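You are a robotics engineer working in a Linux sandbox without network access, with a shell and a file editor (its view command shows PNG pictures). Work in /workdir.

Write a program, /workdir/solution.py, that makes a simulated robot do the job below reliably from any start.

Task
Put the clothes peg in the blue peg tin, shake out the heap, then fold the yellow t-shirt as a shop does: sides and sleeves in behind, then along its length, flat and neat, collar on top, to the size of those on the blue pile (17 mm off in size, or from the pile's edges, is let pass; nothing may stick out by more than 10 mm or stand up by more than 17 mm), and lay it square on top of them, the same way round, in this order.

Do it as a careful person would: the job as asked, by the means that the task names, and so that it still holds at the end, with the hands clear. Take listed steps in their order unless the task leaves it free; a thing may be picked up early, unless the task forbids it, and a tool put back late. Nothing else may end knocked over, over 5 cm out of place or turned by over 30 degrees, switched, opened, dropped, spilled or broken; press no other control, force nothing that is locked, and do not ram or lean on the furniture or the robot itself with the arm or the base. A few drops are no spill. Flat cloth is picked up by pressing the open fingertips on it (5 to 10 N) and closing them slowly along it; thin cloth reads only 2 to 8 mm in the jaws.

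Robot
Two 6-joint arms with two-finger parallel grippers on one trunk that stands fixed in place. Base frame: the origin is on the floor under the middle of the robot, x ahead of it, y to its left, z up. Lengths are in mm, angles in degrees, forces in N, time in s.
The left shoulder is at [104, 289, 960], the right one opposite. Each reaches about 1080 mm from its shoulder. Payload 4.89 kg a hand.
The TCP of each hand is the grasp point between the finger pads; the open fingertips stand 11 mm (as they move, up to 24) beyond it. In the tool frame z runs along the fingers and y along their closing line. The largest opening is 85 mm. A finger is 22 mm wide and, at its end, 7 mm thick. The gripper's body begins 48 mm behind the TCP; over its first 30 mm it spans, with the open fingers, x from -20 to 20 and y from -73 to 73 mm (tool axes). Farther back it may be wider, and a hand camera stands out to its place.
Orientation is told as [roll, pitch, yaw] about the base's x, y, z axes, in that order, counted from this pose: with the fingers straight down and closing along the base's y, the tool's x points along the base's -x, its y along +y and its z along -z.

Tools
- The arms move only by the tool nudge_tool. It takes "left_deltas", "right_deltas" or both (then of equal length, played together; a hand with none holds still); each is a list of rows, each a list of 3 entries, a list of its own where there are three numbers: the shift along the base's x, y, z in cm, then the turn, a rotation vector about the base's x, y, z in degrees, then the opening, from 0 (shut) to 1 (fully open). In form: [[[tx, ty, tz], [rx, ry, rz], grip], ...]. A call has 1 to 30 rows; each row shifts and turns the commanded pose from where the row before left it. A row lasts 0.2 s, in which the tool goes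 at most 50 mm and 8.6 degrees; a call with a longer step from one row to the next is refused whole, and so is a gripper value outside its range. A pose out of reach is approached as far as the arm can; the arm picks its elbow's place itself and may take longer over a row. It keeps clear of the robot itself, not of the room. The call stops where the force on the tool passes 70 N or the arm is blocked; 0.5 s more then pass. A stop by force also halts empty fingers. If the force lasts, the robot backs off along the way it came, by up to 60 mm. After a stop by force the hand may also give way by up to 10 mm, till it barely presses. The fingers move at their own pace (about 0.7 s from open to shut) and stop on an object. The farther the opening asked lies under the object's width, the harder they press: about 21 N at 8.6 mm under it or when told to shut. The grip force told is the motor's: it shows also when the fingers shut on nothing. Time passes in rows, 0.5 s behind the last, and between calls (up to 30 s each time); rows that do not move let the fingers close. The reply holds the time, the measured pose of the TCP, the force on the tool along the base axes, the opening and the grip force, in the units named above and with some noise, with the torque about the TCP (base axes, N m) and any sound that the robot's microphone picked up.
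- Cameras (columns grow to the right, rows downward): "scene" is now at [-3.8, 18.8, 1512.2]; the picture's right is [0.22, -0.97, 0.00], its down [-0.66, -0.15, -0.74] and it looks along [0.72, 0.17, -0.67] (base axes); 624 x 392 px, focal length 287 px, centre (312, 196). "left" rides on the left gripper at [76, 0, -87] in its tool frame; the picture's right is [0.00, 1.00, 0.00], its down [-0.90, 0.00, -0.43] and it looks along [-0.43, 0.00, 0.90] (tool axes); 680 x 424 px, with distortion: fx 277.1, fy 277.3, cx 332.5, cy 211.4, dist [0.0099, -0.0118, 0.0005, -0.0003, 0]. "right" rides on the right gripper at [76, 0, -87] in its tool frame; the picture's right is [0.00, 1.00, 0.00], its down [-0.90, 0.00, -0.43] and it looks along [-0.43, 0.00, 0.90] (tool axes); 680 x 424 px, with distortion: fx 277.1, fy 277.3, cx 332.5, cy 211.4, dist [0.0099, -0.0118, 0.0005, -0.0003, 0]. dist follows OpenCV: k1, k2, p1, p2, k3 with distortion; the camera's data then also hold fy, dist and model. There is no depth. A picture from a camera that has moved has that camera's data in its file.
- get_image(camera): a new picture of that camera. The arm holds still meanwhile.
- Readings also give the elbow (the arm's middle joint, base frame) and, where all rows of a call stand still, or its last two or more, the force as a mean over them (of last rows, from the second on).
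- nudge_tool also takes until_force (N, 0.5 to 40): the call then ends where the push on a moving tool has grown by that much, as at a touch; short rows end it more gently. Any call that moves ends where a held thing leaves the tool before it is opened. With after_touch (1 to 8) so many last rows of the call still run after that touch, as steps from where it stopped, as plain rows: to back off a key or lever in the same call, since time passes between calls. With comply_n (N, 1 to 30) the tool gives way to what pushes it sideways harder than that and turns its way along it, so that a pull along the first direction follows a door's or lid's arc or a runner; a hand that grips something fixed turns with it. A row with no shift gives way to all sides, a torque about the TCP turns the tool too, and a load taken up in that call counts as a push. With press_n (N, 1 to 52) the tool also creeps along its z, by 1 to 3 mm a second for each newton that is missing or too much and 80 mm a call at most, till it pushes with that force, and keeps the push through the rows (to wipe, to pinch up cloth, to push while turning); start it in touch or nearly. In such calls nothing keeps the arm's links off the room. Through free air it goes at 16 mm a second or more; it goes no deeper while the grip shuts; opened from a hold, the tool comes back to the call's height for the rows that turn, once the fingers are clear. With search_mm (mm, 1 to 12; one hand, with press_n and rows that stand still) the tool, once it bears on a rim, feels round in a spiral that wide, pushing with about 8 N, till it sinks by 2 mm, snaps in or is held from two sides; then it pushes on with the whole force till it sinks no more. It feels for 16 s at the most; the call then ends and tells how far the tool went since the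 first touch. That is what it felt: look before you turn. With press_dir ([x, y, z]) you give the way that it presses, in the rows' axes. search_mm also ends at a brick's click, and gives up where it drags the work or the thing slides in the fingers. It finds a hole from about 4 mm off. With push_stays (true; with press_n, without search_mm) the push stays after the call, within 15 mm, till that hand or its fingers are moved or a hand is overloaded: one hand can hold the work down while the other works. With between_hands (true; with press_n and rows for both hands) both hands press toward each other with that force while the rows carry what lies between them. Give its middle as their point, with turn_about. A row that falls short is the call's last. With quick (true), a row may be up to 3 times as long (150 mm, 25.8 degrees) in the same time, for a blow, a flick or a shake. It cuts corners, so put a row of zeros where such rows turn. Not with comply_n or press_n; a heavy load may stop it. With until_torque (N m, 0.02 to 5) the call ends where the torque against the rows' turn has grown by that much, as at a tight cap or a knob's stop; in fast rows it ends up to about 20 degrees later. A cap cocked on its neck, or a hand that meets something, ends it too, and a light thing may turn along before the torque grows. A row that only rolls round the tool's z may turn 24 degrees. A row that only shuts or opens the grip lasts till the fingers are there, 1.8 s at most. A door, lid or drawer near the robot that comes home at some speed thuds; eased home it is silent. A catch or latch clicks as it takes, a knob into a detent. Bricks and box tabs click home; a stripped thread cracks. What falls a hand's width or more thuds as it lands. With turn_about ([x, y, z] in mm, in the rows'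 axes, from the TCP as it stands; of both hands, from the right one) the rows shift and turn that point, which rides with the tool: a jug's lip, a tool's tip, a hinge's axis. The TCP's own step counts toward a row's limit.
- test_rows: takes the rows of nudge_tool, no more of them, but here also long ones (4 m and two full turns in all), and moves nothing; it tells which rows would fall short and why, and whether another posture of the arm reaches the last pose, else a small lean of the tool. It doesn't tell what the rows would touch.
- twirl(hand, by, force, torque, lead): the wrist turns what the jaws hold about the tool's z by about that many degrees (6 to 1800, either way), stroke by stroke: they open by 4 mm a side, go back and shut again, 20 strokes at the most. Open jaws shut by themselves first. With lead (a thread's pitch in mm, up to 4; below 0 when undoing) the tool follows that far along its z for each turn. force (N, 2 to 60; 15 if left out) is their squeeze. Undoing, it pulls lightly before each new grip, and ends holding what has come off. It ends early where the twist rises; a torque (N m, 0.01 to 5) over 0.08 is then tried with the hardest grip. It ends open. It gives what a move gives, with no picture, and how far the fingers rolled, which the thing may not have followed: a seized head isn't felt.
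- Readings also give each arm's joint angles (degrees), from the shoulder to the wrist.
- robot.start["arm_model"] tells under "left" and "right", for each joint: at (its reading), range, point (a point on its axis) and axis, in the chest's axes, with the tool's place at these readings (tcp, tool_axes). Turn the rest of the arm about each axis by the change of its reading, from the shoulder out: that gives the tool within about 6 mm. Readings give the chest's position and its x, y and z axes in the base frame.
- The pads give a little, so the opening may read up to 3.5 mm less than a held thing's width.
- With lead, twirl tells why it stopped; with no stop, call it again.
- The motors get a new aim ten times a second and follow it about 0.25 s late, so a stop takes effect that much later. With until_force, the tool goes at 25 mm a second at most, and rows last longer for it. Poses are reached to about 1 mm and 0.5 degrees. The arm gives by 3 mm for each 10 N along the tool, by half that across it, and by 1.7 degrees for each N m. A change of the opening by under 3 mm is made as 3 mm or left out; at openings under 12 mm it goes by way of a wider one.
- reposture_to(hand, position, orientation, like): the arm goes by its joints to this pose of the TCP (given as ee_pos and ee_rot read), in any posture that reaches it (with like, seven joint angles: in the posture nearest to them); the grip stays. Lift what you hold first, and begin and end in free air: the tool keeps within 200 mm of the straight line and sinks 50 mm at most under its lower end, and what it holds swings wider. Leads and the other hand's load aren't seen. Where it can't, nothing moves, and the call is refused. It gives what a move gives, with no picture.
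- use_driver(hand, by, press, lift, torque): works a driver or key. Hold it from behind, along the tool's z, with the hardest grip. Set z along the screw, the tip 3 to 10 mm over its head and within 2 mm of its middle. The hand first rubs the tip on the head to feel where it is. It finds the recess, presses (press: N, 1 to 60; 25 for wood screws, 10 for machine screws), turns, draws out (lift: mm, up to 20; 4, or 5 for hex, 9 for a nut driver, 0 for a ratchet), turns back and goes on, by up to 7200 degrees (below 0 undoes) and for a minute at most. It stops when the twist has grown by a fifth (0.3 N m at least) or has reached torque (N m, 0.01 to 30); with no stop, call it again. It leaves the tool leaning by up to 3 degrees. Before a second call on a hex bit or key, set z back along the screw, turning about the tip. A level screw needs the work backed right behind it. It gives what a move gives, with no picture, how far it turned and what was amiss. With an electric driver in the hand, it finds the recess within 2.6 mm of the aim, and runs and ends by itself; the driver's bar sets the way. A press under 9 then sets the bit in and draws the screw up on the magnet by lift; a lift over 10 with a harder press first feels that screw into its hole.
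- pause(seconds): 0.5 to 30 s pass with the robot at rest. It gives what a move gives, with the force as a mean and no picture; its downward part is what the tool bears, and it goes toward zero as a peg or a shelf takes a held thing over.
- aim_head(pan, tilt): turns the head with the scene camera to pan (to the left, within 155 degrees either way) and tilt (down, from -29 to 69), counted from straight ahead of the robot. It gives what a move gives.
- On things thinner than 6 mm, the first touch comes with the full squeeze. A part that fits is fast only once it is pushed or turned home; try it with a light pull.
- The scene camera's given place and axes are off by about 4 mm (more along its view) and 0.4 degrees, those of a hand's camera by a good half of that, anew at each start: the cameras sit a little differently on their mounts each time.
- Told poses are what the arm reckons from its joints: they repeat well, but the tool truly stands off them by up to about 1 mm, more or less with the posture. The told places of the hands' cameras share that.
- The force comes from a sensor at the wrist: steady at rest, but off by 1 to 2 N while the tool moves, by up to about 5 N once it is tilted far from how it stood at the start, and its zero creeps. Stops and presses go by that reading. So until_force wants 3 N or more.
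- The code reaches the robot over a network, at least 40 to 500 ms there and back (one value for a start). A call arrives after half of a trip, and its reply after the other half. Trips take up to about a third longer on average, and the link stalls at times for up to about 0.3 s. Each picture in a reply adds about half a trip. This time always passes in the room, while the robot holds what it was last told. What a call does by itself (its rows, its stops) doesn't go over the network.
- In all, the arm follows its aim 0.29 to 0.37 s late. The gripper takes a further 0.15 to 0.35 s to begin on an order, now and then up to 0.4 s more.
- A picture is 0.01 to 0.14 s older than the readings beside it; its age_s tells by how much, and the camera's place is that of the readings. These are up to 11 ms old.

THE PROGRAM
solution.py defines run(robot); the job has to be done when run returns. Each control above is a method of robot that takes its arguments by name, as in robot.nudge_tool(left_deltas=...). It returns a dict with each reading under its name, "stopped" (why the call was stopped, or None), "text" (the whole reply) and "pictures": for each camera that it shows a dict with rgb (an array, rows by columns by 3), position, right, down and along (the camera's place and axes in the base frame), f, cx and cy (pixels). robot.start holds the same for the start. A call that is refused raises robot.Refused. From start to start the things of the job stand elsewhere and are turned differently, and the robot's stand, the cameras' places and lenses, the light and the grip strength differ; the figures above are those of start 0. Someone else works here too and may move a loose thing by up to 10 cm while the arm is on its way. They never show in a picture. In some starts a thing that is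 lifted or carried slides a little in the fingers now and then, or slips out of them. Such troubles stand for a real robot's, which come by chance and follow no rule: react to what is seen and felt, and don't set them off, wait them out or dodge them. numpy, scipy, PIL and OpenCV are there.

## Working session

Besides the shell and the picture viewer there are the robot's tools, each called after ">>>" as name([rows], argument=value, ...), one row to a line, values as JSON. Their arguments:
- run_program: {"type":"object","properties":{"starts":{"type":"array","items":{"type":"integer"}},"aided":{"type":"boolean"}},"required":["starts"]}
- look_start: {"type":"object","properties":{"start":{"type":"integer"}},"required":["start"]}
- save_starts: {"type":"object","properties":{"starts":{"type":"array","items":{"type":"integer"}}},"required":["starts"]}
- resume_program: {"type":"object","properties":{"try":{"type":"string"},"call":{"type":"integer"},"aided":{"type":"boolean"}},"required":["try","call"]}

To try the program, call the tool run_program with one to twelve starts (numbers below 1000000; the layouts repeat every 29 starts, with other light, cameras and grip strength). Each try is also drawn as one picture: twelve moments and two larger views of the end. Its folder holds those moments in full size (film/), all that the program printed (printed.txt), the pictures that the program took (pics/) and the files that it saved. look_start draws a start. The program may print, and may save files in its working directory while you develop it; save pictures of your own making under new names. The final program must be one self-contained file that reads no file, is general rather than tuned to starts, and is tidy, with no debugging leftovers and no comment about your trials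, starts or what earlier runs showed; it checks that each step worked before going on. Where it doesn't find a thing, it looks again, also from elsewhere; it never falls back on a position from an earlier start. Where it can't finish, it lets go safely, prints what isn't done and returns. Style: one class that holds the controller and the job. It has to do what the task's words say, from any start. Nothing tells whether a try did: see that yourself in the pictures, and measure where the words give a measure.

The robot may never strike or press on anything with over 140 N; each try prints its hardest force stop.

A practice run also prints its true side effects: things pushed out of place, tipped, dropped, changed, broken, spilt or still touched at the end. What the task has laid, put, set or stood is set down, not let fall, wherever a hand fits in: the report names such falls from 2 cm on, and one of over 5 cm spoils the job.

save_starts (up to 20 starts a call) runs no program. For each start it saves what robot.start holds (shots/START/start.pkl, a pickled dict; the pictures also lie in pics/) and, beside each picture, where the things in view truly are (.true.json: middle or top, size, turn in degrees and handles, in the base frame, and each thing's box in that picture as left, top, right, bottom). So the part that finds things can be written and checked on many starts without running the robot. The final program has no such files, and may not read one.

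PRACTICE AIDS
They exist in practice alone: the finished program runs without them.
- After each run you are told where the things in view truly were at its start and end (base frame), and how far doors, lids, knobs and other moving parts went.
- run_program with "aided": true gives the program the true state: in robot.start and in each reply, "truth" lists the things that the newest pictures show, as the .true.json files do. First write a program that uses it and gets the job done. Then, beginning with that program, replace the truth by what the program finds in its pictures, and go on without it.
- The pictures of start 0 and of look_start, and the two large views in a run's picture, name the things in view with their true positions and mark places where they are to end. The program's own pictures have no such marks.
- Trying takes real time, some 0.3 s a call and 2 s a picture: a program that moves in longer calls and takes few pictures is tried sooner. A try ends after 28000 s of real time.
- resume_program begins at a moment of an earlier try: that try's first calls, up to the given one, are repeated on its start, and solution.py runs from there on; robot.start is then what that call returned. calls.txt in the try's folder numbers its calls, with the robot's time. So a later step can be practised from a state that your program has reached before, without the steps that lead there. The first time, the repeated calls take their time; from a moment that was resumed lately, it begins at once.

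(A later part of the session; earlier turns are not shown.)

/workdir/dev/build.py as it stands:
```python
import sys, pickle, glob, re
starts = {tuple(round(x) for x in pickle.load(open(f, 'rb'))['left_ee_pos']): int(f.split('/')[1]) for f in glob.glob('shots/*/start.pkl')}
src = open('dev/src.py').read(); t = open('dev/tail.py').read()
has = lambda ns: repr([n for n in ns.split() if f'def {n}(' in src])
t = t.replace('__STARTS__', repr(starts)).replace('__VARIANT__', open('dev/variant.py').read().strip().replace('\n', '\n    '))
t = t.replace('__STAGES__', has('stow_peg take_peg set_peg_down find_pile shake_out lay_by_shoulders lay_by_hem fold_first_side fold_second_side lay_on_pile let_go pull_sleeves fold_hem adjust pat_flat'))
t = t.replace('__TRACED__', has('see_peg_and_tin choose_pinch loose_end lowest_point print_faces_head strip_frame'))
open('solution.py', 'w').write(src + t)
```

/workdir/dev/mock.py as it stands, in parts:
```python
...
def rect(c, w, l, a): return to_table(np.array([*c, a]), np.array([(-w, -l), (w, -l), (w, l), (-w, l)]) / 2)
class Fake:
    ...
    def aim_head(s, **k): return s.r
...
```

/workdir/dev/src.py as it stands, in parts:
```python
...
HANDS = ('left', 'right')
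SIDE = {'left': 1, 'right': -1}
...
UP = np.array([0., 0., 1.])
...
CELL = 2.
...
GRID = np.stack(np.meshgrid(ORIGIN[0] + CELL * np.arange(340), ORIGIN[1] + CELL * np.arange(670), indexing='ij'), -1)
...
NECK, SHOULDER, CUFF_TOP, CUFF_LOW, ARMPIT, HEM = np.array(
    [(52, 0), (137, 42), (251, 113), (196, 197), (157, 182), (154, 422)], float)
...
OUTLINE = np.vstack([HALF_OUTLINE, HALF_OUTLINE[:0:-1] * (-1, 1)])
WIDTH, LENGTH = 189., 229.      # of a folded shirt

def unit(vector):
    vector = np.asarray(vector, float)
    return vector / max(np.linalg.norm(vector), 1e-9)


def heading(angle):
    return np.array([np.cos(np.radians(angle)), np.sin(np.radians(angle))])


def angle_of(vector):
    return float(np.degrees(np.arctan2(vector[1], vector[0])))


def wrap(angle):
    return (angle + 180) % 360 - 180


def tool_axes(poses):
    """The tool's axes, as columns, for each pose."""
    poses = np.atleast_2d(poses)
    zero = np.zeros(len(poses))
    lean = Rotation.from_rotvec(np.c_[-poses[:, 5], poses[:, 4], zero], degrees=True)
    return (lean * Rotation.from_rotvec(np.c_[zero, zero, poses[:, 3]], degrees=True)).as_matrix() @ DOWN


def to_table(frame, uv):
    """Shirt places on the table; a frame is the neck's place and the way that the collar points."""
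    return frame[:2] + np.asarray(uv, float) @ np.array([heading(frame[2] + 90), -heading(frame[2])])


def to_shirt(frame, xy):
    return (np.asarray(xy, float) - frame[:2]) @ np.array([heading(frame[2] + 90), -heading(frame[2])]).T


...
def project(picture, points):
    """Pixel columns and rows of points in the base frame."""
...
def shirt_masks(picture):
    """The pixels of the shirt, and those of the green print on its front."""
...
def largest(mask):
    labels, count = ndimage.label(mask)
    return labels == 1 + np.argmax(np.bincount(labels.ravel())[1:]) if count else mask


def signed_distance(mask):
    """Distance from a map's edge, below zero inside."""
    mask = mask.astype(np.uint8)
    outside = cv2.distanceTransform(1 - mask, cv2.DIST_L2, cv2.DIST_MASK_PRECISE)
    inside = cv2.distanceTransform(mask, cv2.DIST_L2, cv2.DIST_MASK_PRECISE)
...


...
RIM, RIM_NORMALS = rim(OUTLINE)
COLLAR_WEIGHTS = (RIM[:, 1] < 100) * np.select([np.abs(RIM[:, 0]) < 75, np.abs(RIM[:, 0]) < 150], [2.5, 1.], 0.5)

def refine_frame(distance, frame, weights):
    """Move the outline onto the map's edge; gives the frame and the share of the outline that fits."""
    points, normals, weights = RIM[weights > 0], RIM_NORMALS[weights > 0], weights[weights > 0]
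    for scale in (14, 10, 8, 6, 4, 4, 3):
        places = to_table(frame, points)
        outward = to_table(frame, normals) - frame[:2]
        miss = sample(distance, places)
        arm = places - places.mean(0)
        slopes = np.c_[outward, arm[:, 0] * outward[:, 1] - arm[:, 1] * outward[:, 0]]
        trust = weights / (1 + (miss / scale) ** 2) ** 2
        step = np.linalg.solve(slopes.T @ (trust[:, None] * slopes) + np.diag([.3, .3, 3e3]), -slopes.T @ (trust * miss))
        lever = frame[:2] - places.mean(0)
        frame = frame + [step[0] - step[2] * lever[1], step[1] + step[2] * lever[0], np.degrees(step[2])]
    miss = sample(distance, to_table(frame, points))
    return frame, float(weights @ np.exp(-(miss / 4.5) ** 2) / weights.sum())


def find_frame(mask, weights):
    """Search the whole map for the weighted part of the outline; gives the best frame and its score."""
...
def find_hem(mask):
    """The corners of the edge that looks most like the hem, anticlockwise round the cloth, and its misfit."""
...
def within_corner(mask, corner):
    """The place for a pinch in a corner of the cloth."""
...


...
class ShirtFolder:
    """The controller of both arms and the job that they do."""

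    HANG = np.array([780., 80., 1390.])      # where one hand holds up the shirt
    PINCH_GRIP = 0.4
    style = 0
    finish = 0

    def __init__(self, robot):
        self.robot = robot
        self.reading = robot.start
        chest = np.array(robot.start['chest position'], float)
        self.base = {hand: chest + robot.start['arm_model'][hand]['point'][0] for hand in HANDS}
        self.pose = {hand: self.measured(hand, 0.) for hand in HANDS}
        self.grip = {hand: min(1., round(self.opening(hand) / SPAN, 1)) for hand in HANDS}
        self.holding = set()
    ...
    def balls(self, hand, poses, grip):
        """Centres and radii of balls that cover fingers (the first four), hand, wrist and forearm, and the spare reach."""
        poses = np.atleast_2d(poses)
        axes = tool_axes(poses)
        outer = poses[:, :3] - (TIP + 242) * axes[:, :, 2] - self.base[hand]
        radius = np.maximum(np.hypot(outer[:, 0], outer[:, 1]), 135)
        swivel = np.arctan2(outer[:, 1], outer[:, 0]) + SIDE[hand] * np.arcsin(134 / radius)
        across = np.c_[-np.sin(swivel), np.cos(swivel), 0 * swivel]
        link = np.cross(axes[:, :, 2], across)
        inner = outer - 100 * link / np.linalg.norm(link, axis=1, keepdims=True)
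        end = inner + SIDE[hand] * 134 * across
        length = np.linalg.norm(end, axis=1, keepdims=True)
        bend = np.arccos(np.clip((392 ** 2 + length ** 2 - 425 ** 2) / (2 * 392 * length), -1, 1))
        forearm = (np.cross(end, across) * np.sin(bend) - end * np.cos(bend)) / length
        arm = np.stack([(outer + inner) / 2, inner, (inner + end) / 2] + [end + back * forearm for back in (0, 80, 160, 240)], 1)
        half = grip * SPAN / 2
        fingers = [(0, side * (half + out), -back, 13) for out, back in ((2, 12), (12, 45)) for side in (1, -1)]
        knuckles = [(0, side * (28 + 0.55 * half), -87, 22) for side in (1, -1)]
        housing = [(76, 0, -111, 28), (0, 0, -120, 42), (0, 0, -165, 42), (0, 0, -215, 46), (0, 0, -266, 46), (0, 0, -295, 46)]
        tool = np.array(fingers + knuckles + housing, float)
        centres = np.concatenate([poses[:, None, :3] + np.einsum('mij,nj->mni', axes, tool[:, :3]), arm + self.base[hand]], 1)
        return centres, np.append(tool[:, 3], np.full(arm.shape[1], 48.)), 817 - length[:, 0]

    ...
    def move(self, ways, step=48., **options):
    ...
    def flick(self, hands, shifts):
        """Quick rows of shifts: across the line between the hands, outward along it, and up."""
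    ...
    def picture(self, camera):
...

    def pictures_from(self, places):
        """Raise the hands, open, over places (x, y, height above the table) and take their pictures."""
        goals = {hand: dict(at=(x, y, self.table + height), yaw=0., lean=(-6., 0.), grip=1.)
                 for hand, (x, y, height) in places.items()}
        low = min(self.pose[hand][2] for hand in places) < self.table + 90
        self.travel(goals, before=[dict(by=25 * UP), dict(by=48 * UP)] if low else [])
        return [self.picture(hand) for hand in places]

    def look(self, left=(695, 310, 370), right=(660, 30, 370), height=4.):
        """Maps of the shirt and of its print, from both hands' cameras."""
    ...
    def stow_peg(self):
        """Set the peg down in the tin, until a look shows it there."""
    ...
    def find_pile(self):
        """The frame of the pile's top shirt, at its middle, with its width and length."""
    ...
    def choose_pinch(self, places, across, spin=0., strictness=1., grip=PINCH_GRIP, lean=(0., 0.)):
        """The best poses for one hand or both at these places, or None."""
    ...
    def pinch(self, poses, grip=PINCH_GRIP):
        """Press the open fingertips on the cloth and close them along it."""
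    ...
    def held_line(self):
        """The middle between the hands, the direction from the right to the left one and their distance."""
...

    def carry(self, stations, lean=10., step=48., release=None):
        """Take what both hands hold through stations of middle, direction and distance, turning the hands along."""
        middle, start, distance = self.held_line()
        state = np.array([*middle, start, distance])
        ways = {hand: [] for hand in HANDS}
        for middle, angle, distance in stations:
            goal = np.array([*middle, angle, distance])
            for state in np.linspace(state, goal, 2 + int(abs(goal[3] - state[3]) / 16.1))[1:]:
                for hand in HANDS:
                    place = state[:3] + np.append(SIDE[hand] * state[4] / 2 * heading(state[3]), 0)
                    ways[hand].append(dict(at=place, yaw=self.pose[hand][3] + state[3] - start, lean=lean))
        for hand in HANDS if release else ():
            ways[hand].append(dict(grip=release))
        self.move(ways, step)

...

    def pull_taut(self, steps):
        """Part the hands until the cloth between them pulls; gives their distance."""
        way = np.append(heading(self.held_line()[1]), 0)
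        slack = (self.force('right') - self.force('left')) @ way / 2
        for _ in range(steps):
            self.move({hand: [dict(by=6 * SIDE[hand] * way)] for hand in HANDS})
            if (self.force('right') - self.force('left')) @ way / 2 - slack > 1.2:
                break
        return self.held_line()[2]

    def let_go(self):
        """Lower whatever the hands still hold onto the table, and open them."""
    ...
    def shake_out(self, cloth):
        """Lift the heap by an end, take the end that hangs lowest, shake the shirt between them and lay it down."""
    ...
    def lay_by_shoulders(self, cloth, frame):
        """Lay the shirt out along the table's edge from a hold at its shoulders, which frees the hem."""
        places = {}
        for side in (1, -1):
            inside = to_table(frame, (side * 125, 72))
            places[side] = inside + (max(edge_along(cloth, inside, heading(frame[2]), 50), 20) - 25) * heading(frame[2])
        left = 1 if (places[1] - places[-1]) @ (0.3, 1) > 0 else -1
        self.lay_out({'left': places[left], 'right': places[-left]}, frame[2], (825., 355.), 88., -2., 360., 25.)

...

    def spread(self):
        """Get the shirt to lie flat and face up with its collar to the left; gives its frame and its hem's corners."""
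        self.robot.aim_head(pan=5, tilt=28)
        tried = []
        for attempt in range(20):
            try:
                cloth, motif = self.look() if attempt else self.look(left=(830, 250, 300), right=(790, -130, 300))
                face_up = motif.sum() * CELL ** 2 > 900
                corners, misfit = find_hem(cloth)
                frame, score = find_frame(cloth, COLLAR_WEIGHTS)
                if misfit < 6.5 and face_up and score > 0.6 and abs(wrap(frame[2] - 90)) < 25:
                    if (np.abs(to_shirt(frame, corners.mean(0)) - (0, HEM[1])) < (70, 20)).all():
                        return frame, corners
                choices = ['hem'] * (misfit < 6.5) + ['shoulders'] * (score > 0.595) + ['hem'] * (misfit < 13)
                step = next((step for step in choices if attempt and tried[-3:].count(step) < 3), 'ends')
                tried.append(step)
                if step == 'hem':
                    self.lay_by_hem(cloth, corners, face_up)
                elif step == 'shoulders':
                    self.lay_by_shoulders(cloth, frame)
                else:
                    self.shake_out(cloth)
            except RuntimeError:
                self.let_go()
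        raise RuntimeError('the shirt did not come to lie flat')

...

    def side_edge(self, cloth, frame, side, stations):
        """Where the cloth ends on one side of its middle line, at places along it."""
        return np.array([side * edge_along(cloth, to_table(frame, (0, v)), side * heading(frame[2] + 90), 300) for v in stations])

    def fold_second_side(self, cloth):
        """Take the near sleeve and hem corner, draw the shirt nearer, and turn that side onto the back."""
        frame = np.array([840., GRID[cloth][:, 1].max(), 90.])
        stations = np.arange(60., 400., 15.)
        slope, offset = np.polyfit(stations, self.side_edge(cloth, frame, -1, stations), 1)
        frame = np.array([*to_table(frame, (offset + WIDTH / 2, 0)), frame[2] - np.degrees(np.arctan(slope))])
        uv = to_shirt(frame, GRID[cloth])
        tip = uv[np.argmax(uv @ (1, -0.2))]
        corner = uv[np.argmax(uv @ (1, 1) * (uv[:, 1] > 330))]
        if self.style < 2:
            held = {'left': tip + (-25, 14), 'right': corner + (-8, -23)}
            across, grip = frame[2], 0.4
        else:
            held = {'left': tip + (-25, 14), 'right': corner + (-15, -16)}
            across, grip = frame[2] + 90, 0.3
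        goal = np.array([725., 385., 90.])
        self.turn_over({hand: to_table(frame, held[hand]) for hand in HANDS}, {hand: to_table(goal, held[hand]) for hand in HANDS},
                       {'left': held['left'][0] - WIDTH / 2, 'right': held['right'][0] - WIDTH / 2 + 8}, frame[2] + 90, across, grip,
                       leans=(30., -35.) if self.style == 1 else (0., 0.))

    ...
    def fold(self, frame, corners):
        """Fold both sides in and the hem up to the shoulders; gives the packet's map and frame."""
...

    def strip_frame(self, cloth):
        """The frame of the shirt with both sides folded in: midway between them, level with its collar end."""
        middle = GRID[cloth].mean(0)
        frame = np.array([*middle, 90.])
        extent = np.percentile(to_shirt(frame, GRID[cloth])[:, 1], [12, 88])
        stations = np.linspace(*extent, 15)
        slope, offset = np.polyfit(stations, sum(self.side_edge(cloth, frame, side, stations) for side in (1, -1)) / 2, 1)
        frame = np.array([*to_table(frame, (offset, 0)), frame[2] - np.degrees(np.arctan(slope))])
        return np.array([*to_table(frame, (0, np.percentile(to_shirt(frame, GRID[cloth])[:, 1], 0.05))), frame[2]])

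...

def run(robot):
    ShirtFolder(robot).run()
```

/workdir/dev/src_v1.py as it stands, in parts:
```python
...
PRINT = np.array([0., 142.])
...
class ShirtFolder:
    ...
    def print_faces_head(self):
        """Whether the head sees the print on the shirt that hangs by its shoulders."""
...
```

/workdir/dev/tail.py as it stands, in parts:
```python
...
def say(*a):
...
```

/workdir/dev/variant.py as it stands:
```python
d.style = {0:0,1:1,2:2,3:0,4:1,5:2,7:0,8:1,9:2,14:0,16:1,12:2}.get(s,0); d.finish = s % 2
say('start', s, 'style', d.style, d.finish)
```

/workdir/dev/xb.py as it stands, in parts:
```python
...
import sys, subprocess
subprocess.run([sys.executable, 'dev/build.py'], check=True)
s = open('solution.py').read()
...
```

View /workdir/dev/v.png

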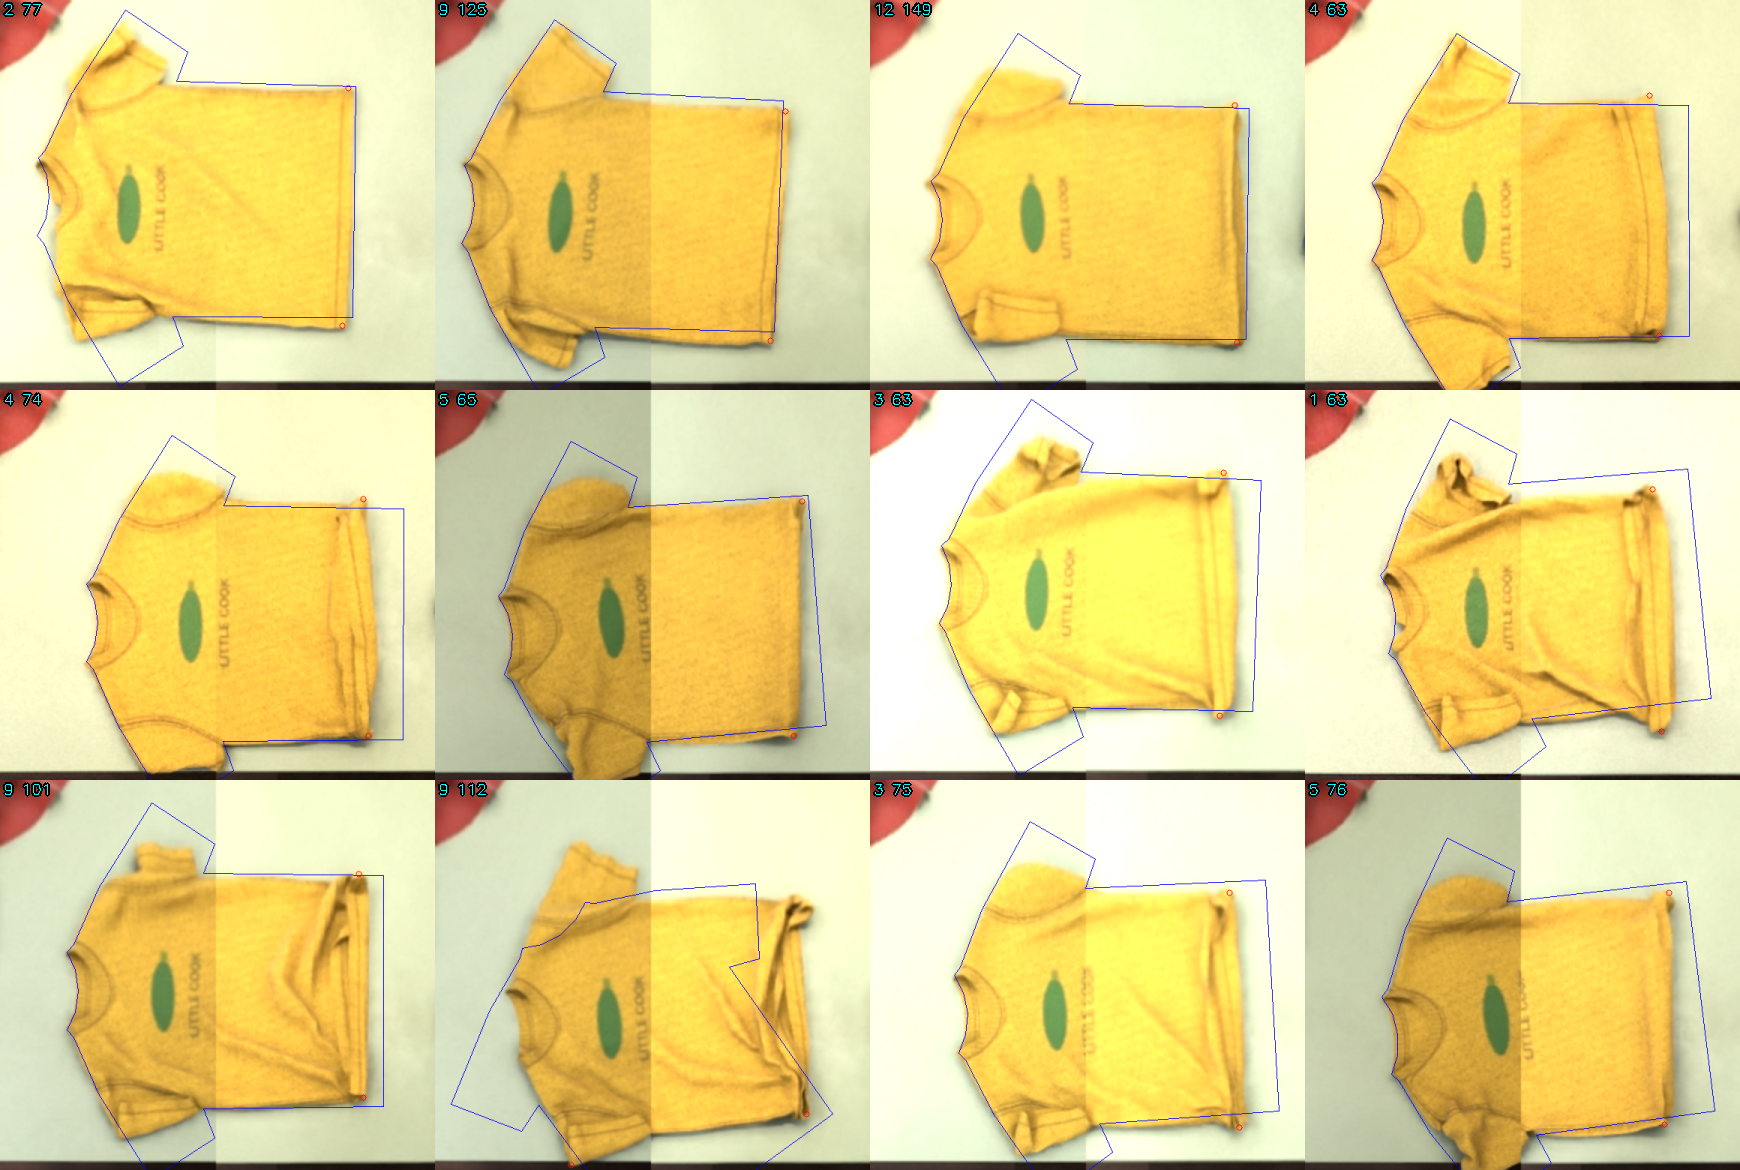

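```bash
cd /workdir && cp dev/src.py dev/src_v2.py && grep -n "print_faces_head" -A14 dev/src_v1.py | head -40
python - <<'EOF'
s=open('dev/src.py').read()
s=s.replace("np.append(tool[:, 3], np.full(arm.shape[1], 48.))","np.append(tool[:, 3], (52, 65, 58, 58, 54, 54, 54))")
a=s.index("    def carry(self, stations"); b=s.index("    def pull_taut(self")
s=s[:a]+'''    def carry(self, stations, step=48., release=None):
        """Take what both hands hold through stations of middle, direction, distance and lean, turning the hands along."""
        middle, start, distance = self.held_line()
        state = np.array([*middle, start, distance])
        ways = {hand: [] for hand in HANDS}
        for middle, angle, distance, lean in stations:
            goal = np.array([*middle, angle, distance])
            for state in np.linspace(state, goal, 2 + int(abs(goal[3] - state[3]) / 16.1))[1:]:
                for hand in HANDS:
                    place = state[:3] + np.append(SIDE[hand] * state[4] / 2 * heading(state[3]), 0)
                    ways[hand].append(dict(at=place, yaw=self.pose[hand][3] + state[3] - start, lean=lean))
        for hand in HANDS if release else ():
            ways[hand].append(dict(grip=release))
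        self.move(ways, step)

    def lay_down(self, end, way, angle, distance, length, drag):
        """Lay the hanging cloth on the table, drawing it along `way` until the hands are at `end`."""
        run = length + drag
        profile = ((run, length + 25), (run, length + 5), (run - 35, length - 20), (0.45 * run, 0.5 * length), (25, 42), (0, 20))
        self.carry([((*(end - back * heading(way)), self.table + up), angle, distance, 10.) for back, up in profile], 36., 0.45)

    def hang(self, places, across, angles, length, strictness):
        """Lift the shirt by two places until it hangs with the hands in a line at the first angle, and shake it.

        The hands are set so that they can turn on to the second angle. Gives their distance.
        """
        start = 90 + wrap(angle_of(places['left'] - places['right']) - 90)
        self.pinch(self.choose_pinch({hand: (*places[hand], self.table + 1) for hand in HANDS}, across, angles[1] - start, strictness))
        middle, start, distance = self.held_line()
        self.carry([(middle + 60 * UP, start, distance - 10, 15.), ((790, 140, self.table + length + 45), angles[0], distance - 22, 40.)])
        distance = self.pull_taut(4) - 6
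        self.flick(HANDS, [(0, -3, 0), (0, -30, 90), (0, 0, 0), (0, 30, -120), (0, 0, 30), (0, 0, 0), (0, 0, 0)])
        return distance

    def lay_out(self, places, across, length, strictness):
        """Shake the shirt by two places at one end, and lay it along the table's edge, face up."""
        distance = self.hang(places, across, (55., 0.), length, strictness)
        side = -1 if shirt_masks(self.picture('scene'))[1].sum() > 12 else 1
        self.lay_down(np.array([805., 190 + side * (length - 195)]), 90. * side, 0., distance, length, 20.)

'''+s[b:]
a=s.index("        left = 1 if (places[1]"); b=s.index("    def spread(self)")
s=s[:a]+'''        left = 1 if (places[1] - places[-1]) @ (0.6, 1) > 0 else -1
        self.lay_out({'left': places[left], 'right': places[-left]}, frame[2], 360., 0.3)

    def lay_by_hem(self, cloth, corners):
        """Lay the shirt out from a hold at its hem, which frees the collar."""
        along = corners[1] - corners[0]
        places = [within_corner(cloth, corner) for corner in corners]
        left = int(along @ (0.6, 1) > 0)
        self.lay_out({'left': places[left], 'right': places[1 - left]}, angle_of(along) + 90, 390., 0.15)

'''+s[b:]
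a=s.index("    def spread(self)"); b=s.index("    def side_edge(self")
s=s[:a]+'''    def flat_frame(self, cloth, motif, corners):
        """The frame of the shirt if it lies spread along the table's edge, face up; else None."""
        if corners is None or motif.sum() * CELL ** 2 < 1100:
            return None
        middle = GRID[largest(motif)].mean(0)
        angle = angle_of(middle - corners.mean(0))
        guess = np.array([*to_table(np.array([*middle, angle]), -PRINT), angle])
        frame, score = refine_frame(signed_distance(cloth), guess, SHOULDER_WEIGHTS)
        hem = np.abs(to_shirt(frame, corners))
        flat = score > 0.62 and (np.abs(hem - (HEM[0], HEM[1] - 25)) < (30, 42)).all() and (np.abs(to_shirt(frame, middle) - PRINT) < 16).all()
        return frame if flat and abs(abs(wrap(frame[2])) - 90) < 25 else None

    def spread(self):
        """Get the shirt to lie flat and face up along the table's edge; gives its frame and its hem's corners."""
        self.robot.aim_head(pan=5, tilt=28)
        tried = []
        for attempt in range(20):
            try:
                cloth, motif = self.look() if attempt else self.look(left=(830, 250, 300), right=(790, -130, 300))
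                corners, misfit = find_hem(cloth)
                frame = self.flat_frame(cloth, motif, corners)
                if frame is not None and misfit < 6.5:
                    return frame, corners
                frame, score = find_frame(cloth, COLLAR_WEIGHTS)
                choices = ['hem'] * (misfit < 6.5) + ['shoulders'] * (score > 0.595) + ['hem'] * (misfit < 13)
                step = next((step for step in choices if attempt and tried[-2:] != [step] * 2 and (tried[-1] != step or len(set(choices)) == 1)), 'ends')
                tried.append(step)
                if step == 'hem':
                    self.lay_by_hem(cloth, corners)
                elif step == 'shoulders':
                    self.lay_by_shoulders(cloth, frame)
                else:
                    self.shake_out(cloth)
            except RuntimeError:
                self.let_go()
        raise RuntimeError('the shirt did not come to lie flat')

    # ------------------------------------------------------------------ folding

    def withdraw(self, grip):
        """Open both hands a little and draw them out of the cloth along their fingers."""
        backs = {hand: -tool_axes(self.pose[hand])[0, :, 2] for hand in HANDS}
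        self.move({hand: [dict(grip=grip)] for hand in HANDS})
        self.move({hand: [dict(by=25 * backs[hand]), dict(by=35 * backs[hand] + 20 * UP)] for hand in HANDS}, step=20.)

    def fold_sides(self, frame, corners):
        """Lift the shirt by its near fold line, lay the far side down, and the front back over it and over the near side."""
        side = np.sign(heading(frame[2])[1])
        near, far = corners[np.argsort(corners[:, 0])]
        along = unit(far - near)
        ends = [to_table(frame, (side * WIDTH / 2, 40)), near + (HEM[0] - WIDTH / 2) * along + 15 * heading(frame[2])]
        distance = self.hang(dict(zip(HANDS, ends[::int(side)])), angle_of(along), (90., 90.), 335., 1.)
        self.snap()
        turn = WIDTH - 17
        profile = ((turn - 170, turn + 190, 10), (turn - 170, turn + 170, 10), (turn, turn, 10))
        self.carry([((660 + out, 165, self.table + up), 90., distance, (-lean, 0)) for out, up, lean in profile], 30.)
        self.snap()
        profile = ((0.5 * turn, 0.52 * turn, 35), (18, 30, 50), (0, 14, 55))
        self.carry([((660 + out, 165, self.table + up), 90., distance, (-lean, 0)) for out, up, lean in profile], 24.)
        self.snap()
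        self.withdraw(0.2)

    def snap(self):
        pass

'''+s[b:]
a=s.index("    def fold_second_side(self"); b=s.index("    def strip_frame(self")
s=s[:a]+s[b:]
a=s.index("    def strip_frame(self"); b=s.index("def run(robot):")
s=s[:a]+'''    def strip_frame(self, cloth, motif):
        """The frame of the shirt with both sides folded in, midway between them and level with its collar, and its width."""
        middle = GRID[cloth].mean(0)
        frame = np.array([*middle, 90. * np.sign(GRID[motif][:, 1].mean() - middle[1])])
        stations = np.linspace(*np.percentile(to_shirt(frame, GRID[cloth])[:, 1], [15, 90]), 15)
        edges = np.array([self.side_edge(cloth, frame, side, stations) for side in (1, -1)])
        slope, offset = np.polyfit(stations, edges.mean(0), 1)
        frame = np.array([*to_table(frame, (offset, 0)), frame[2] - np.degrees(np.arctan(slope))])
        top = np.percentile(to_shirt(frame, GRID[cloth])[:, 1], 0.05)
        return np.array([*to_table(frame, (0, top)), frame[2]]), edges[0] - edges[1]

    # ------------------------------------------------------------------ onto the pile

    def fold_onto(self, cloth, frame, goal, top):
        """Lift the strip by its middle, so that its halves fall together, and lay it on a place with the collar up."""
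        v = LENGTH - 6
        places = {hand: to_table(frame, (self.side_edge(cloth, frame, SIDE[hand], [v])[0] - 17 * SIDE[hand], v)) for hand in HANDS}
        self.pinch(self.choose_pinch({hand: (*places[hand], self.table + 3) for hand in HANDS}, frame[2], wrap(goal[2] - frame[2]), grip=0.45), 0.45)
        self.snap()
        middle, start, distance = self.held_line()
        ahead, angle, hanging = heading(goal[2]), goal[2] + 90, LENGTH - 20
        self.carry([((*middle[:2], top + hanging + 35), start, distance, 15.)], 24.)
        self.snap()
        end = goal[:2] - (LENGTH / 2 - 14) * ahead
        profile = ((hanging + 18, hanging + 30, 45), (hanging + 18, hanging + 14, 45))
        self.carry([((*(end + out * ahead), top + up), angle, distance, -lean * ahead) for out, up, lean in profile], 30.)
        self.snap()
        profile = ((0.5 * hanging + 6, 0.5 * hanging + 8, 45), (18, 34, 55), (0, 18, 58))
        self.carry([((*(end + out * ahead), top + up), angle, distance, -lean * ahead) for out, up, lean in profile], 24.)
        self.snap()
        self.withdraw(0.25)

    def run(self):
        self.stow_peg()
        self.find_pile()
        self.fold_sides(*self.spread())
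        cloth, motif = self.look(left=(730, 310, 330), right=(690, 30, 330), height=8.)
        self.fold_onto(cloth, self.strip_frame(cloth, motif)[0], np.array([760., 150., 0.]), self.table)
        self.look(left=(730, 170, 250), right=None, height=15.)


'''+s[b:]
s=s.replace("WIDTH, LENGTH = 189., 229.","PRINT = np.array([6., 137.])\nWIDTH, LENGTH = 189., 229.")
s=s.replace("\n\n\ndef refine_frame","\nSHOULDER_WEIGHTS = COLLAR_WEIGHTS * (np.abs(RIM[:, 0]) < 135)\n\n\ndef refine_frame")
s=s.replace("    style = 0\n    finish = 0\n","")
open('dev/src.py','w').write(s)
b=open('dev/build.py').read()
b=b.replace("fold_first_side fold_second_side","fold_sides fold_onto push_pile").replace("print_faces_head","flat_frame")
open('dev/build.py','w').write(b)
t=open('dev/tail.py').read()
t=t.replace("    def pictures_from(self","    def snap(self):\n        for c in self.snaps: self.picture(c)\n    snaps = ('scene',)\n    def pictures_from(self",1)
open('dev/tail.py','w').write(t)
EOF
sed -n 50,110p dev/mock.py
```

```text
675:    def print_faces_head(self):
676-        """Whether the head sees the print on the shirt that hangs by its shoulders."""
677-        picture = self.picture('scene')
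678-        middle = self.held_line()[0]
679-        corners = [middle + (0, y, z) for y in (-90, 90) for z in (-20, -170)]
680-        columns, rows = (np.round(index).astype(int) for index in project(picture, corners))
681-        return shirt_masks(picture)[1][rows.min():rows.max(), columns.min():columns.max()].sum() > 25
682-
683-    def lay_by_shoulders(self, cloth, frame, face_up):
684-        """Lift the shirt by its shoulders and lay it along the table's edge, face down."""
685-        places = {}
686-        for side in (1, -1):
687-            u = self.shoulder_u
688-            inside = to_table(frame, (side * u, np.interp(u, *HALF_OUTLINE[:6].T) + 35))
689-            edge = edge_along(cloth, inside, heading(frame[2]), 50)
--
703:        end, way = ((845., 352.), heading(82)) if self.print_faces_head() else ((750., -25.), heading(-90))
704-        start = end - (length + 40) * way
705-        self.carry([((*start, self.table + length + 25), wrap(2 * (angle_of(way) - 90)) / 2, distance)])
706-        self.lay_down(np.array(end), way, length, 40.)
707-
708-    def spread(self):
709-        """Get the shirt to lie flat and face down with its collar to the left; gives its map and frame."""
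710-        self.robot.aim_head(pan=5, tilt=28)
711-        cloth, motif = self.look(left=(830, 250, 300), right=(790, -130, 300))
712-        self.shake_out(cloth)
713-        for _ in range(6):
714-            cloth, motif = self.look()
715-            face_up = motif.sum() * CELL ** 2 > 500
716-            frame, score = find_frame(cloth, BODY_WEIGHTS)
717-            if score > 0.55 and not face_up and abs(wrap(frame[2] - 82)) < 20:
            s.r[h + '_ee_pos'] = np.round(s.P[h], 1).tolist(); s.r[h + '_ee_rot'] = Rotation.from_matrix(s.R[h] @ DOWN).as_euler('xyz', degrees=True).tolist()
            s.r[h + '_opening'] = 85 * s.g[h] or (15 if s.inpeg else 3)
        s.t += 0.9 + 0.2 * max(len(v) for a, v in k.items() if 'deltas' in a); s.r['time_s'] = s.t
        return s.r
    def get_image(s, camera):
        p = dict(s.start['pictures'][camera]); s.t += .4
        if camera != 'scene':
            R = s.R[camera]; p.update(position=s.P[camera] + R @ [76, 0, -87], right=R @ [0, 1, 0], down=R @ unit([-.9, 0, -.43]), along=R @ unit([-.43, 0, .9]))
        else: p.update(right=np.array([0, -1., 0]), down=np.array([-.47, 0, -.883]), along=np.array([.883, 0, -.47]))
        im = np.zeros_like(p['rgb']); im[:] = (165, 168, 140)
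        def draw(P, z, c):
            P = np.c_[P, np.full(len(P), z)] if z else P
            cv2.fillPoly(im, [np.round(np.c_[project(p, P)] * 16).astype(np.int32)], c, shift=4)
        draw(rect((920, 540), 90, 120, 0), 766, (60, 92, 130)); draw(rect(s.peg[0], 16, 72, s.peg[1]), 748, (170, 120, 60))
        draw(to_table(s.pile, np.array([(-94, -105), (-50, -114), (0, -98), (50, -114), (94, -105), (94, 114), (-94, 114)])), 778, (75, 125, 150))
        up = [h for h in HANDS if s.g[h] == 0 and s.P[h][2] > 950]
        if len(up) == 1:
            for a in (0, 60, 120): draw(s.P[up[0]] + np.array([(0, 0, 0), (*(50 * heading(a)), -300), (0, 0, -425), (*(-50 * heading(a)), -300)]), 0, (220, 170, 60))
        elif len(up) == 2:
            m = (s.P['left'] + s.P['right']) / 2
            draw(m + np.array([(0, 160, 0), (0, -160, 0), (0, -160, -400), (0, 160, -400)]), 0, (220, 170, 60))
            if s.hangprint: draw(m + np.array([(0, 40, -90), (0, -40, -90), (0, -40, -120), (0, 40, -120)]), 0, (60, 110, 50))
        else:
            for q in s.polys: draw(to_table(s.frame, q), 744, (220, 170, 60))
            if s.front: draw(to_table(s.frame, rect((0, 142), 35, 95, 0)), 744, (60, 110, 50))
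        p['rgb'] = im
        return {'pictures': {camera: p}}
def trial(start, pile, mirror, kind):
    f = Fake(start, np.array(pile, float))
    class M(Dev):
        limit = 900
        def shake_out(s, *a):
            super().shake_out(*a)
            if kind == 2: f.polys = fold([OUTLINE], (0, -1), -125); f.frame = np.array([500., 180, 180]); f.front = False; return
            n = unit([-309 * mirror, -405]) * -1; f.polys = fold([OUTLINE], n, n @ (251 * mirror, 113))
            f.frame = np.array([870., max(115, pile[1] + 395) + 125 * mirror, 37.3 * mirror])
        def lay_by_shoulders(s, *a):
            super().lay_by_shoulders(*a); m, ang, _ = s.held_line()
            f.frame = np.array([*(m[:2] + 55 * heading(ang + 90)), ang + 90]); f.polys = [OUTLINE]; f.front = False
            if kind == 1: f.front = True; f.polys = fold([OUTLINE], (0, -1), -60)
        def lay_by_hem(s, *a):
            super().lay_by_hem(*a); m, ang, _ = s.held_line()
            f.front = not (kind == 2 and f.frame[2] == 180)
            f.frame = np.array([*(m[:2] + 400 * heading(ang + 90)), ang + 90]); f.polys = [OUTLINE]
        def fold_first_side(s, *a):
            super().fold_first_side(*a); f.front = False; f.frame = np.array([845., 390, 90]); f.polys = fold([OUTLINE], (-1, 0), 94.5)
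        def fold_second_side(s, *a):
            super().fold_second_side(*a); f.frame = np.array([725., 385, 90]); f.polys = fold(f.polys, (1, 0), 94.5)
        def fold_hem(s, *a):
            super().fold_hem(*a); f.polys = fold(f.polys, (0, 1), 229); f.frame = np.array([f.frame[0] + 10, 270, 90])
    say('######', start, pile, mirror, kind)
    d = M(Spy(f)); d.stage = ''; d.style = start % 3; d.finish = start % 2; t = time.process_time()
    try: d.run()
    except Exception as e: say(traceback.format_exc()); print('FAILED', d.stage, repr(e))
    print(start, 'sim', round(f.t), 'calls', d.robot.n, 'cpu', round(time.process_time() - t, 1))
if __name__ == '__main__':
    open('log.txt', 'w')
    for a in [(0, (826, -380, -22), 1, 0), (1, (737, -239, 2), -1, 1), (2, (860, -340, 22), -1, 2), (3, (824, -218, -15), 1, 1)]: trial(*a)
```

```bash
cd /workdir && python - <<'EOF'
s=open('dev/src.py').read()
s=s.replace('''        side = -1 if shirt_masks(self.picture('scene'))[1].sum() > 12 else 1
''','''        side = -1 if self.print_faces_head() else 1
''')
s=s.replace('''    def lay_out(self, places''','''    def print_faces_head(self):
        """Whether the head sees the print on the shirt that hangs from both hands."""
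        picture = self.picture('scene')
        middle, angle, _ = self.held_line()
        corners = [middle + (*(out * heading(angle)), -down) for out in (-90, 90) for down in (20, 330)]
        columns, rows = (np.round(index).astype(int) for index in project(picture, corners))
        return shirt_masks(picture)[1][rows.min():rows.max(), columns.min():columns.max()].sum() > 15

    def lay_out(self, places''')
open('dev/src.py','w').write(s)
b=open('dev/build.py').read().replace("flat_frame","flat_frame print_faces_head"); open('dev/build.py','w').write(b)
m=open('dev/mock.py').read()
a=m.index("        def lay_by_shoulders(s"); b=m.index("    say('######'")
m=m[:a]+'''        def lay_by_shoulders(s, *a):
            f.hangprint = mirror > 0
            super().lay_by_shoulders(*a); m, ang, _ = s.held_line(); c = 90 * np.sign(m[1] - 190)
            f.frame = np.array([*(m[:2] + 55 * heading(c)), c]); f.polys = [OUTLINE]; f.front = True
            if kind == 1: f.polys = fold([OUTLINE], (0, -1), -60); f.front = False
        def lay_by_hem(s, *a):
            f.hangprint = mirror < 0
            super().lay_by_hem(*a); m, ang, _ = s.held_line(); c = -90 * np.sign(m[1] - 190)
            f.front = True
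            f.frame = np.array([*(m[:2] + 400 * heading(c)), c]); f.polys = [OUTLINE]
        def fold_sides(s, *a):
            super().fold_sides(*a); f.frame = np.array([754., 165 + 222 * np.sign(f.frame[2]), f.frame[2]]); f.polys = fold(fold([OUTLINE], (-1, 0), 94.5), (1, 0), 94.5)
        def fold_onto(s, cloth, frame, goal, top):
            super().fold_onto(cloth, frame, goal, top); f.polys = fold(f.polys, (0, 1), 229); f.frame = np.array([*(goal[:2] + 114 * heading(goal[2])), goal[2]])
'''+m[b:]
m=m.replace("d.style = start % 3; d.finish = start % 2; ","").replace("rect((0, 142), 35, 95, 0)","rect((6, 137), 27, 89, 0)")
open('dev/mock.py','w').write(m)
open('dev/variant.py','w').write("say('start', s)\n")
EOF
python dev/build.py && python dev/mock.py; grep -E "^==|ERROR|GAP|choose_pinch|####|Error" /tmp/m/log.txt | grep -v peg | cut -c1-200 | head -60
```

```text
0 sim 158 calls 87 cpu 2.5
1 sim 184 calls 103 cpu 3.0
2 sim 153 calls 87 cpu 2.2
3 sim 187 calls 101 cpu 3.0
###### 0 (826, -380, -22) 1 0
== find_pile [] {}
== shake_out ['#'] {}
    choose_pinch -> {'left': [810.6, 171.3, 742.0, -40.1, 0.0, -0.0]}
== lay_by_shoulders ['#', [872.9, 242.0, 37.5]] {}
    choose_pinch -> {'left': [748.4, 303.9, 741.0, 127.5, -0.0, 0.0], 'right': [908.8, 105.3, 746.3, 172.5, -35.7, 4.7]}
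== fold_sides [[806.5, -29.5, -90.1], [[961.3, 393.5], [652.6, 393.4]]] {}
    choose_pinch -> {'left': [712.1, 378.4, 741.0, -90.0, 0.0, -0.0], 'right': [712.1, 10.6, 741.0, 90.0, -0.0, 0.0]}
== fold_onto ['#', [754.8, -50.0, -90.0], [760.0, 150.0, 0.0], 740.0] {}
    choose_pinch -> {'left': [823.8, 173.0, 746.1, 0.0, 20.0, 0.0], 'right': [677.8, 173.0, 743.0, 0.0, 0.0, 0.0]}
###### 1 (737, -239, 2) -1 1
== find_pile [] {}
== shake_out ['#'] {}
    choose_pinch -> {'left': [810.6, 171.3, 742.0, -40.1, 0.0, -0.0]}
== lay_by_shoulders ['#', [872.9, 32.1, -37.4]] {}
    choose_pinch -> {'left': [900.7, 168.1, 741.0, 52.6, 0.0, 0.0], 'right': [748.1, -29.9, 741.0, 52.6, 0.0, 0.0]}
== lay_by_hem ['#', [[652.8, -9.6], [961.9, -8.7]]] {}
    choose_pinch -> {'left': [948.5, 4.1, 744.1, -44.8, -14.2, 14.1], 'right': [671.7, 9.6, 741.0, 0.2, 0.0, 0.0]}
== fold_sides [[807.3, 398.3, 90.1], [[654.0, -24.6], [960.8, -25.9]]] {}
    choose_pinch -> {'left': [712.8, 358.2, 741.0, -90.2, -0.0, -0.0], 'right': [713.5, -9.9, 741.0, 89.8, 0.0, 0.0]}
== fold_onto ['#', [755.2, 384.0, 90.0], [760.0, 150.0, 0.0], 740.0] {}
    choose_pinch -> {'left': [685.0, 161.0, 748.3, -0.0, -36.0, 0.0], 'right': [840.4, 163.2, 746.1, 15.0, -19.3, -5.2]}
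###### 2 (860, -340, 22) -1 2
== find_pile [] {}
== shake_out ['#'] {}
    choose_pinch -> {'left': [810.6, 171.3, 742.0, -40.1, 0.0, -0.0]}
== lay_by_hem ['#', [[922.6, 28.0], [925.8, 335.0]]] {}
    choose_pinch -> {'left': [906.0, 316.7, 741.0, 89.4, 0.0, 0.0], 'right': [908.3, 54.8, 744.1, 59.4, -10.2, -17.2]}
== fold_sides [[807.3, 398.3, 90.1], [[654.0, -24.6], [960.8, -25.9]]] {}
    choose_pinch -> {'left': [712.8, 358.1, 741.0, -90.2, -0.0, -0.0], 'right': [713.5, -9.9, 741.0, 89.8, 0.0, 0.0]}
== fold_onto ['#', [755.2, 384.0, 90.0], [760.0, 150.0, 0.0], 740.0] {}
    choose_pinch -> {'left': [685.0, 161.0, 748.3, -0.0, -36.0, 0.0], 'right': [840.4, 163.2, 746.1, 15.0, -19.3, -5.2]}
###### 3 (824, -218, -15) 1 1
== find_pile [] {}
== shake_out ['#'] {}
    choose_pinch -> {'left': [810.6, 171.3, 742.0, -40.1, 0.0, -0.0]}
== lay_by_shoulders ['#', [872.6, 305.5, 37.7]] {}
    choose_pinch -> {'left': [746.4, 366.0, 741.0, 127.7, -0.0, 0.0], 'right': [905.5, 175.4, 746.3, 52.7, -21.8, -28.6]}
== lay_by_hem ['#', [[960.9, 393.8], [653.9, 393.3]]] {}
    choose_pinch -> {'left': [942.1, 374.4, 741.0, 0.1, 0.0, 0.0], 'right': [678.2, 379.5, 745.2, 45.1, -19.8, -19.8]}
== fold_sides [[806.7, -14.2, -89.9], [[962.1, 407.0], [652.1, 406.7]]] {}
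    choose_pinch -> {'left': [711.6, 391.7, 741.0, -89.9, 0.0, -0.0], 'right': [712.1, 25.7, 741.0, 90.1, -0.0, 0.0]}
== fold_onto ['#', [754.8, -50.0, -90.0], [760.0, 150.0, 0.0], 740.0] {}
    choose_pinch -> {'left': [823.8, 173.0, 746.1, 0.0, 20.0, 0.0], 'right': [677.8, 173.0, 743.0, 0.0, 0.0, 0.0]}/workdir/dev/mock.py:62: RuntimeWarning: invalid value encountered in cast
  cv2.fillPoly(im, [np.round(np.c_[project(p, P)] * 16).astype(np.int32)], c, shift=4)
```

```bash
cd /workdir && cat > dev/x2.py <<'EOF'
def exp(d):
    d.snaps = ('scene', 'left', 'right')
    cloth, motif = d.look()
    corners, misfit = find_hem(cloth)
    frame = d.flat_frame(cloth, motif, corners)
    d.fold_sides(frame, corners)
    cloth, motif = d.look(left=(730, 310, 330), right=(690, 30, 330), height=8.)
    d.fold_onto(cloth, d.strip_frame(cloth, motif)[0], np.array([760., 150., 0.]), d.table)
    d.look(left=(730, 170, 250), right=None, height=15.)
EOF
python dev/xb.py x2; sed -n 60,66p runs/013_start4/calls.txt
```

```text
60 145.6 s nudge_tool
61 151.3 s nudge_tool
62 151.6 s get_image
63 152.1 s get_image
64 156.2 s nudge_tool
65 162.5 s nudge_tool
66 167.2 s nudge_tool
```

>>> resume_program(try="013_start4", call=63)

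```text
start 4: the program ran to its end; ended at 229 s after 48 calls; force stops 0; side effects: none; picture: runs/015_start4/film.png
truly, at the start (base frame, mm): clothes peg middle [878.0, 439.0, 745.0], turned -75.0 degrees; peg tin top [920.0, 540.0, 744.0], turned -90.0 degrees; yellow t-shirt middle [813.0, 54.0, 772.0], its own corners (two of the hem, then the upper outer ends) [[734.0, 50.0, 741.0], [806.0, 59.0, 741.0], [862.0, -44.0, 741.0], [758.0, 131.0, 741.0]], the middle of its top edge [897.0, 32.0, 745.0], 20% lying open; folded blue t-shirt middle [768.0, -245.0, 771.0], turned -65.0 degrees; folded blue t-shirt middle [775.0, -239.0, 750.0], turned -67.0 degrees
truly, at the end (base frame, mm): clothes peg middle [917.0, 542.0, 749.0], turned -90.0 degrees; peg tin top [920.0, 540.0, 744.0], turned -90.0 degrees; yellow t-shirt middle [752.0, 156.0, 756.0], its own corners (two of the hem, then the upper outer ends) [[796.0, 278.0, 742.0], [775.0, 52.0, 742.0], [837.0, 105.0, 741.0], [822.0, 206.0, 744.0]], the middle of its top edge [852.0, 165.0, 743.0], 32% lying open; folded blue t-shirt middle [775.0, -239.0, 750.0], turned -67.0 degrees; folded blue t-shirt middle [768.0, -245.0, 771.0], turned -65.0 degrees
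truly, parts that move: pizza box lid flap turns from 90 (shut) to 0 (open) degrees: 0 at the start, 0 to 0 on the way, 0 at the end; pizza box lid turns from 90 (shut) to 0 (open) degrees: 0 at the start, 0 to 0 on the way, 0 at the end; pizza box right lid wing turns from 90 (shut) to 0 (open) degrees: 0 at the start, 0 to 0 on the way, 0 at the end; pizza box left lid wing turns from 90 (shut) to 0 (open) degrees: 0 at the start, 0 to 0 on the way, 0 at the end
```

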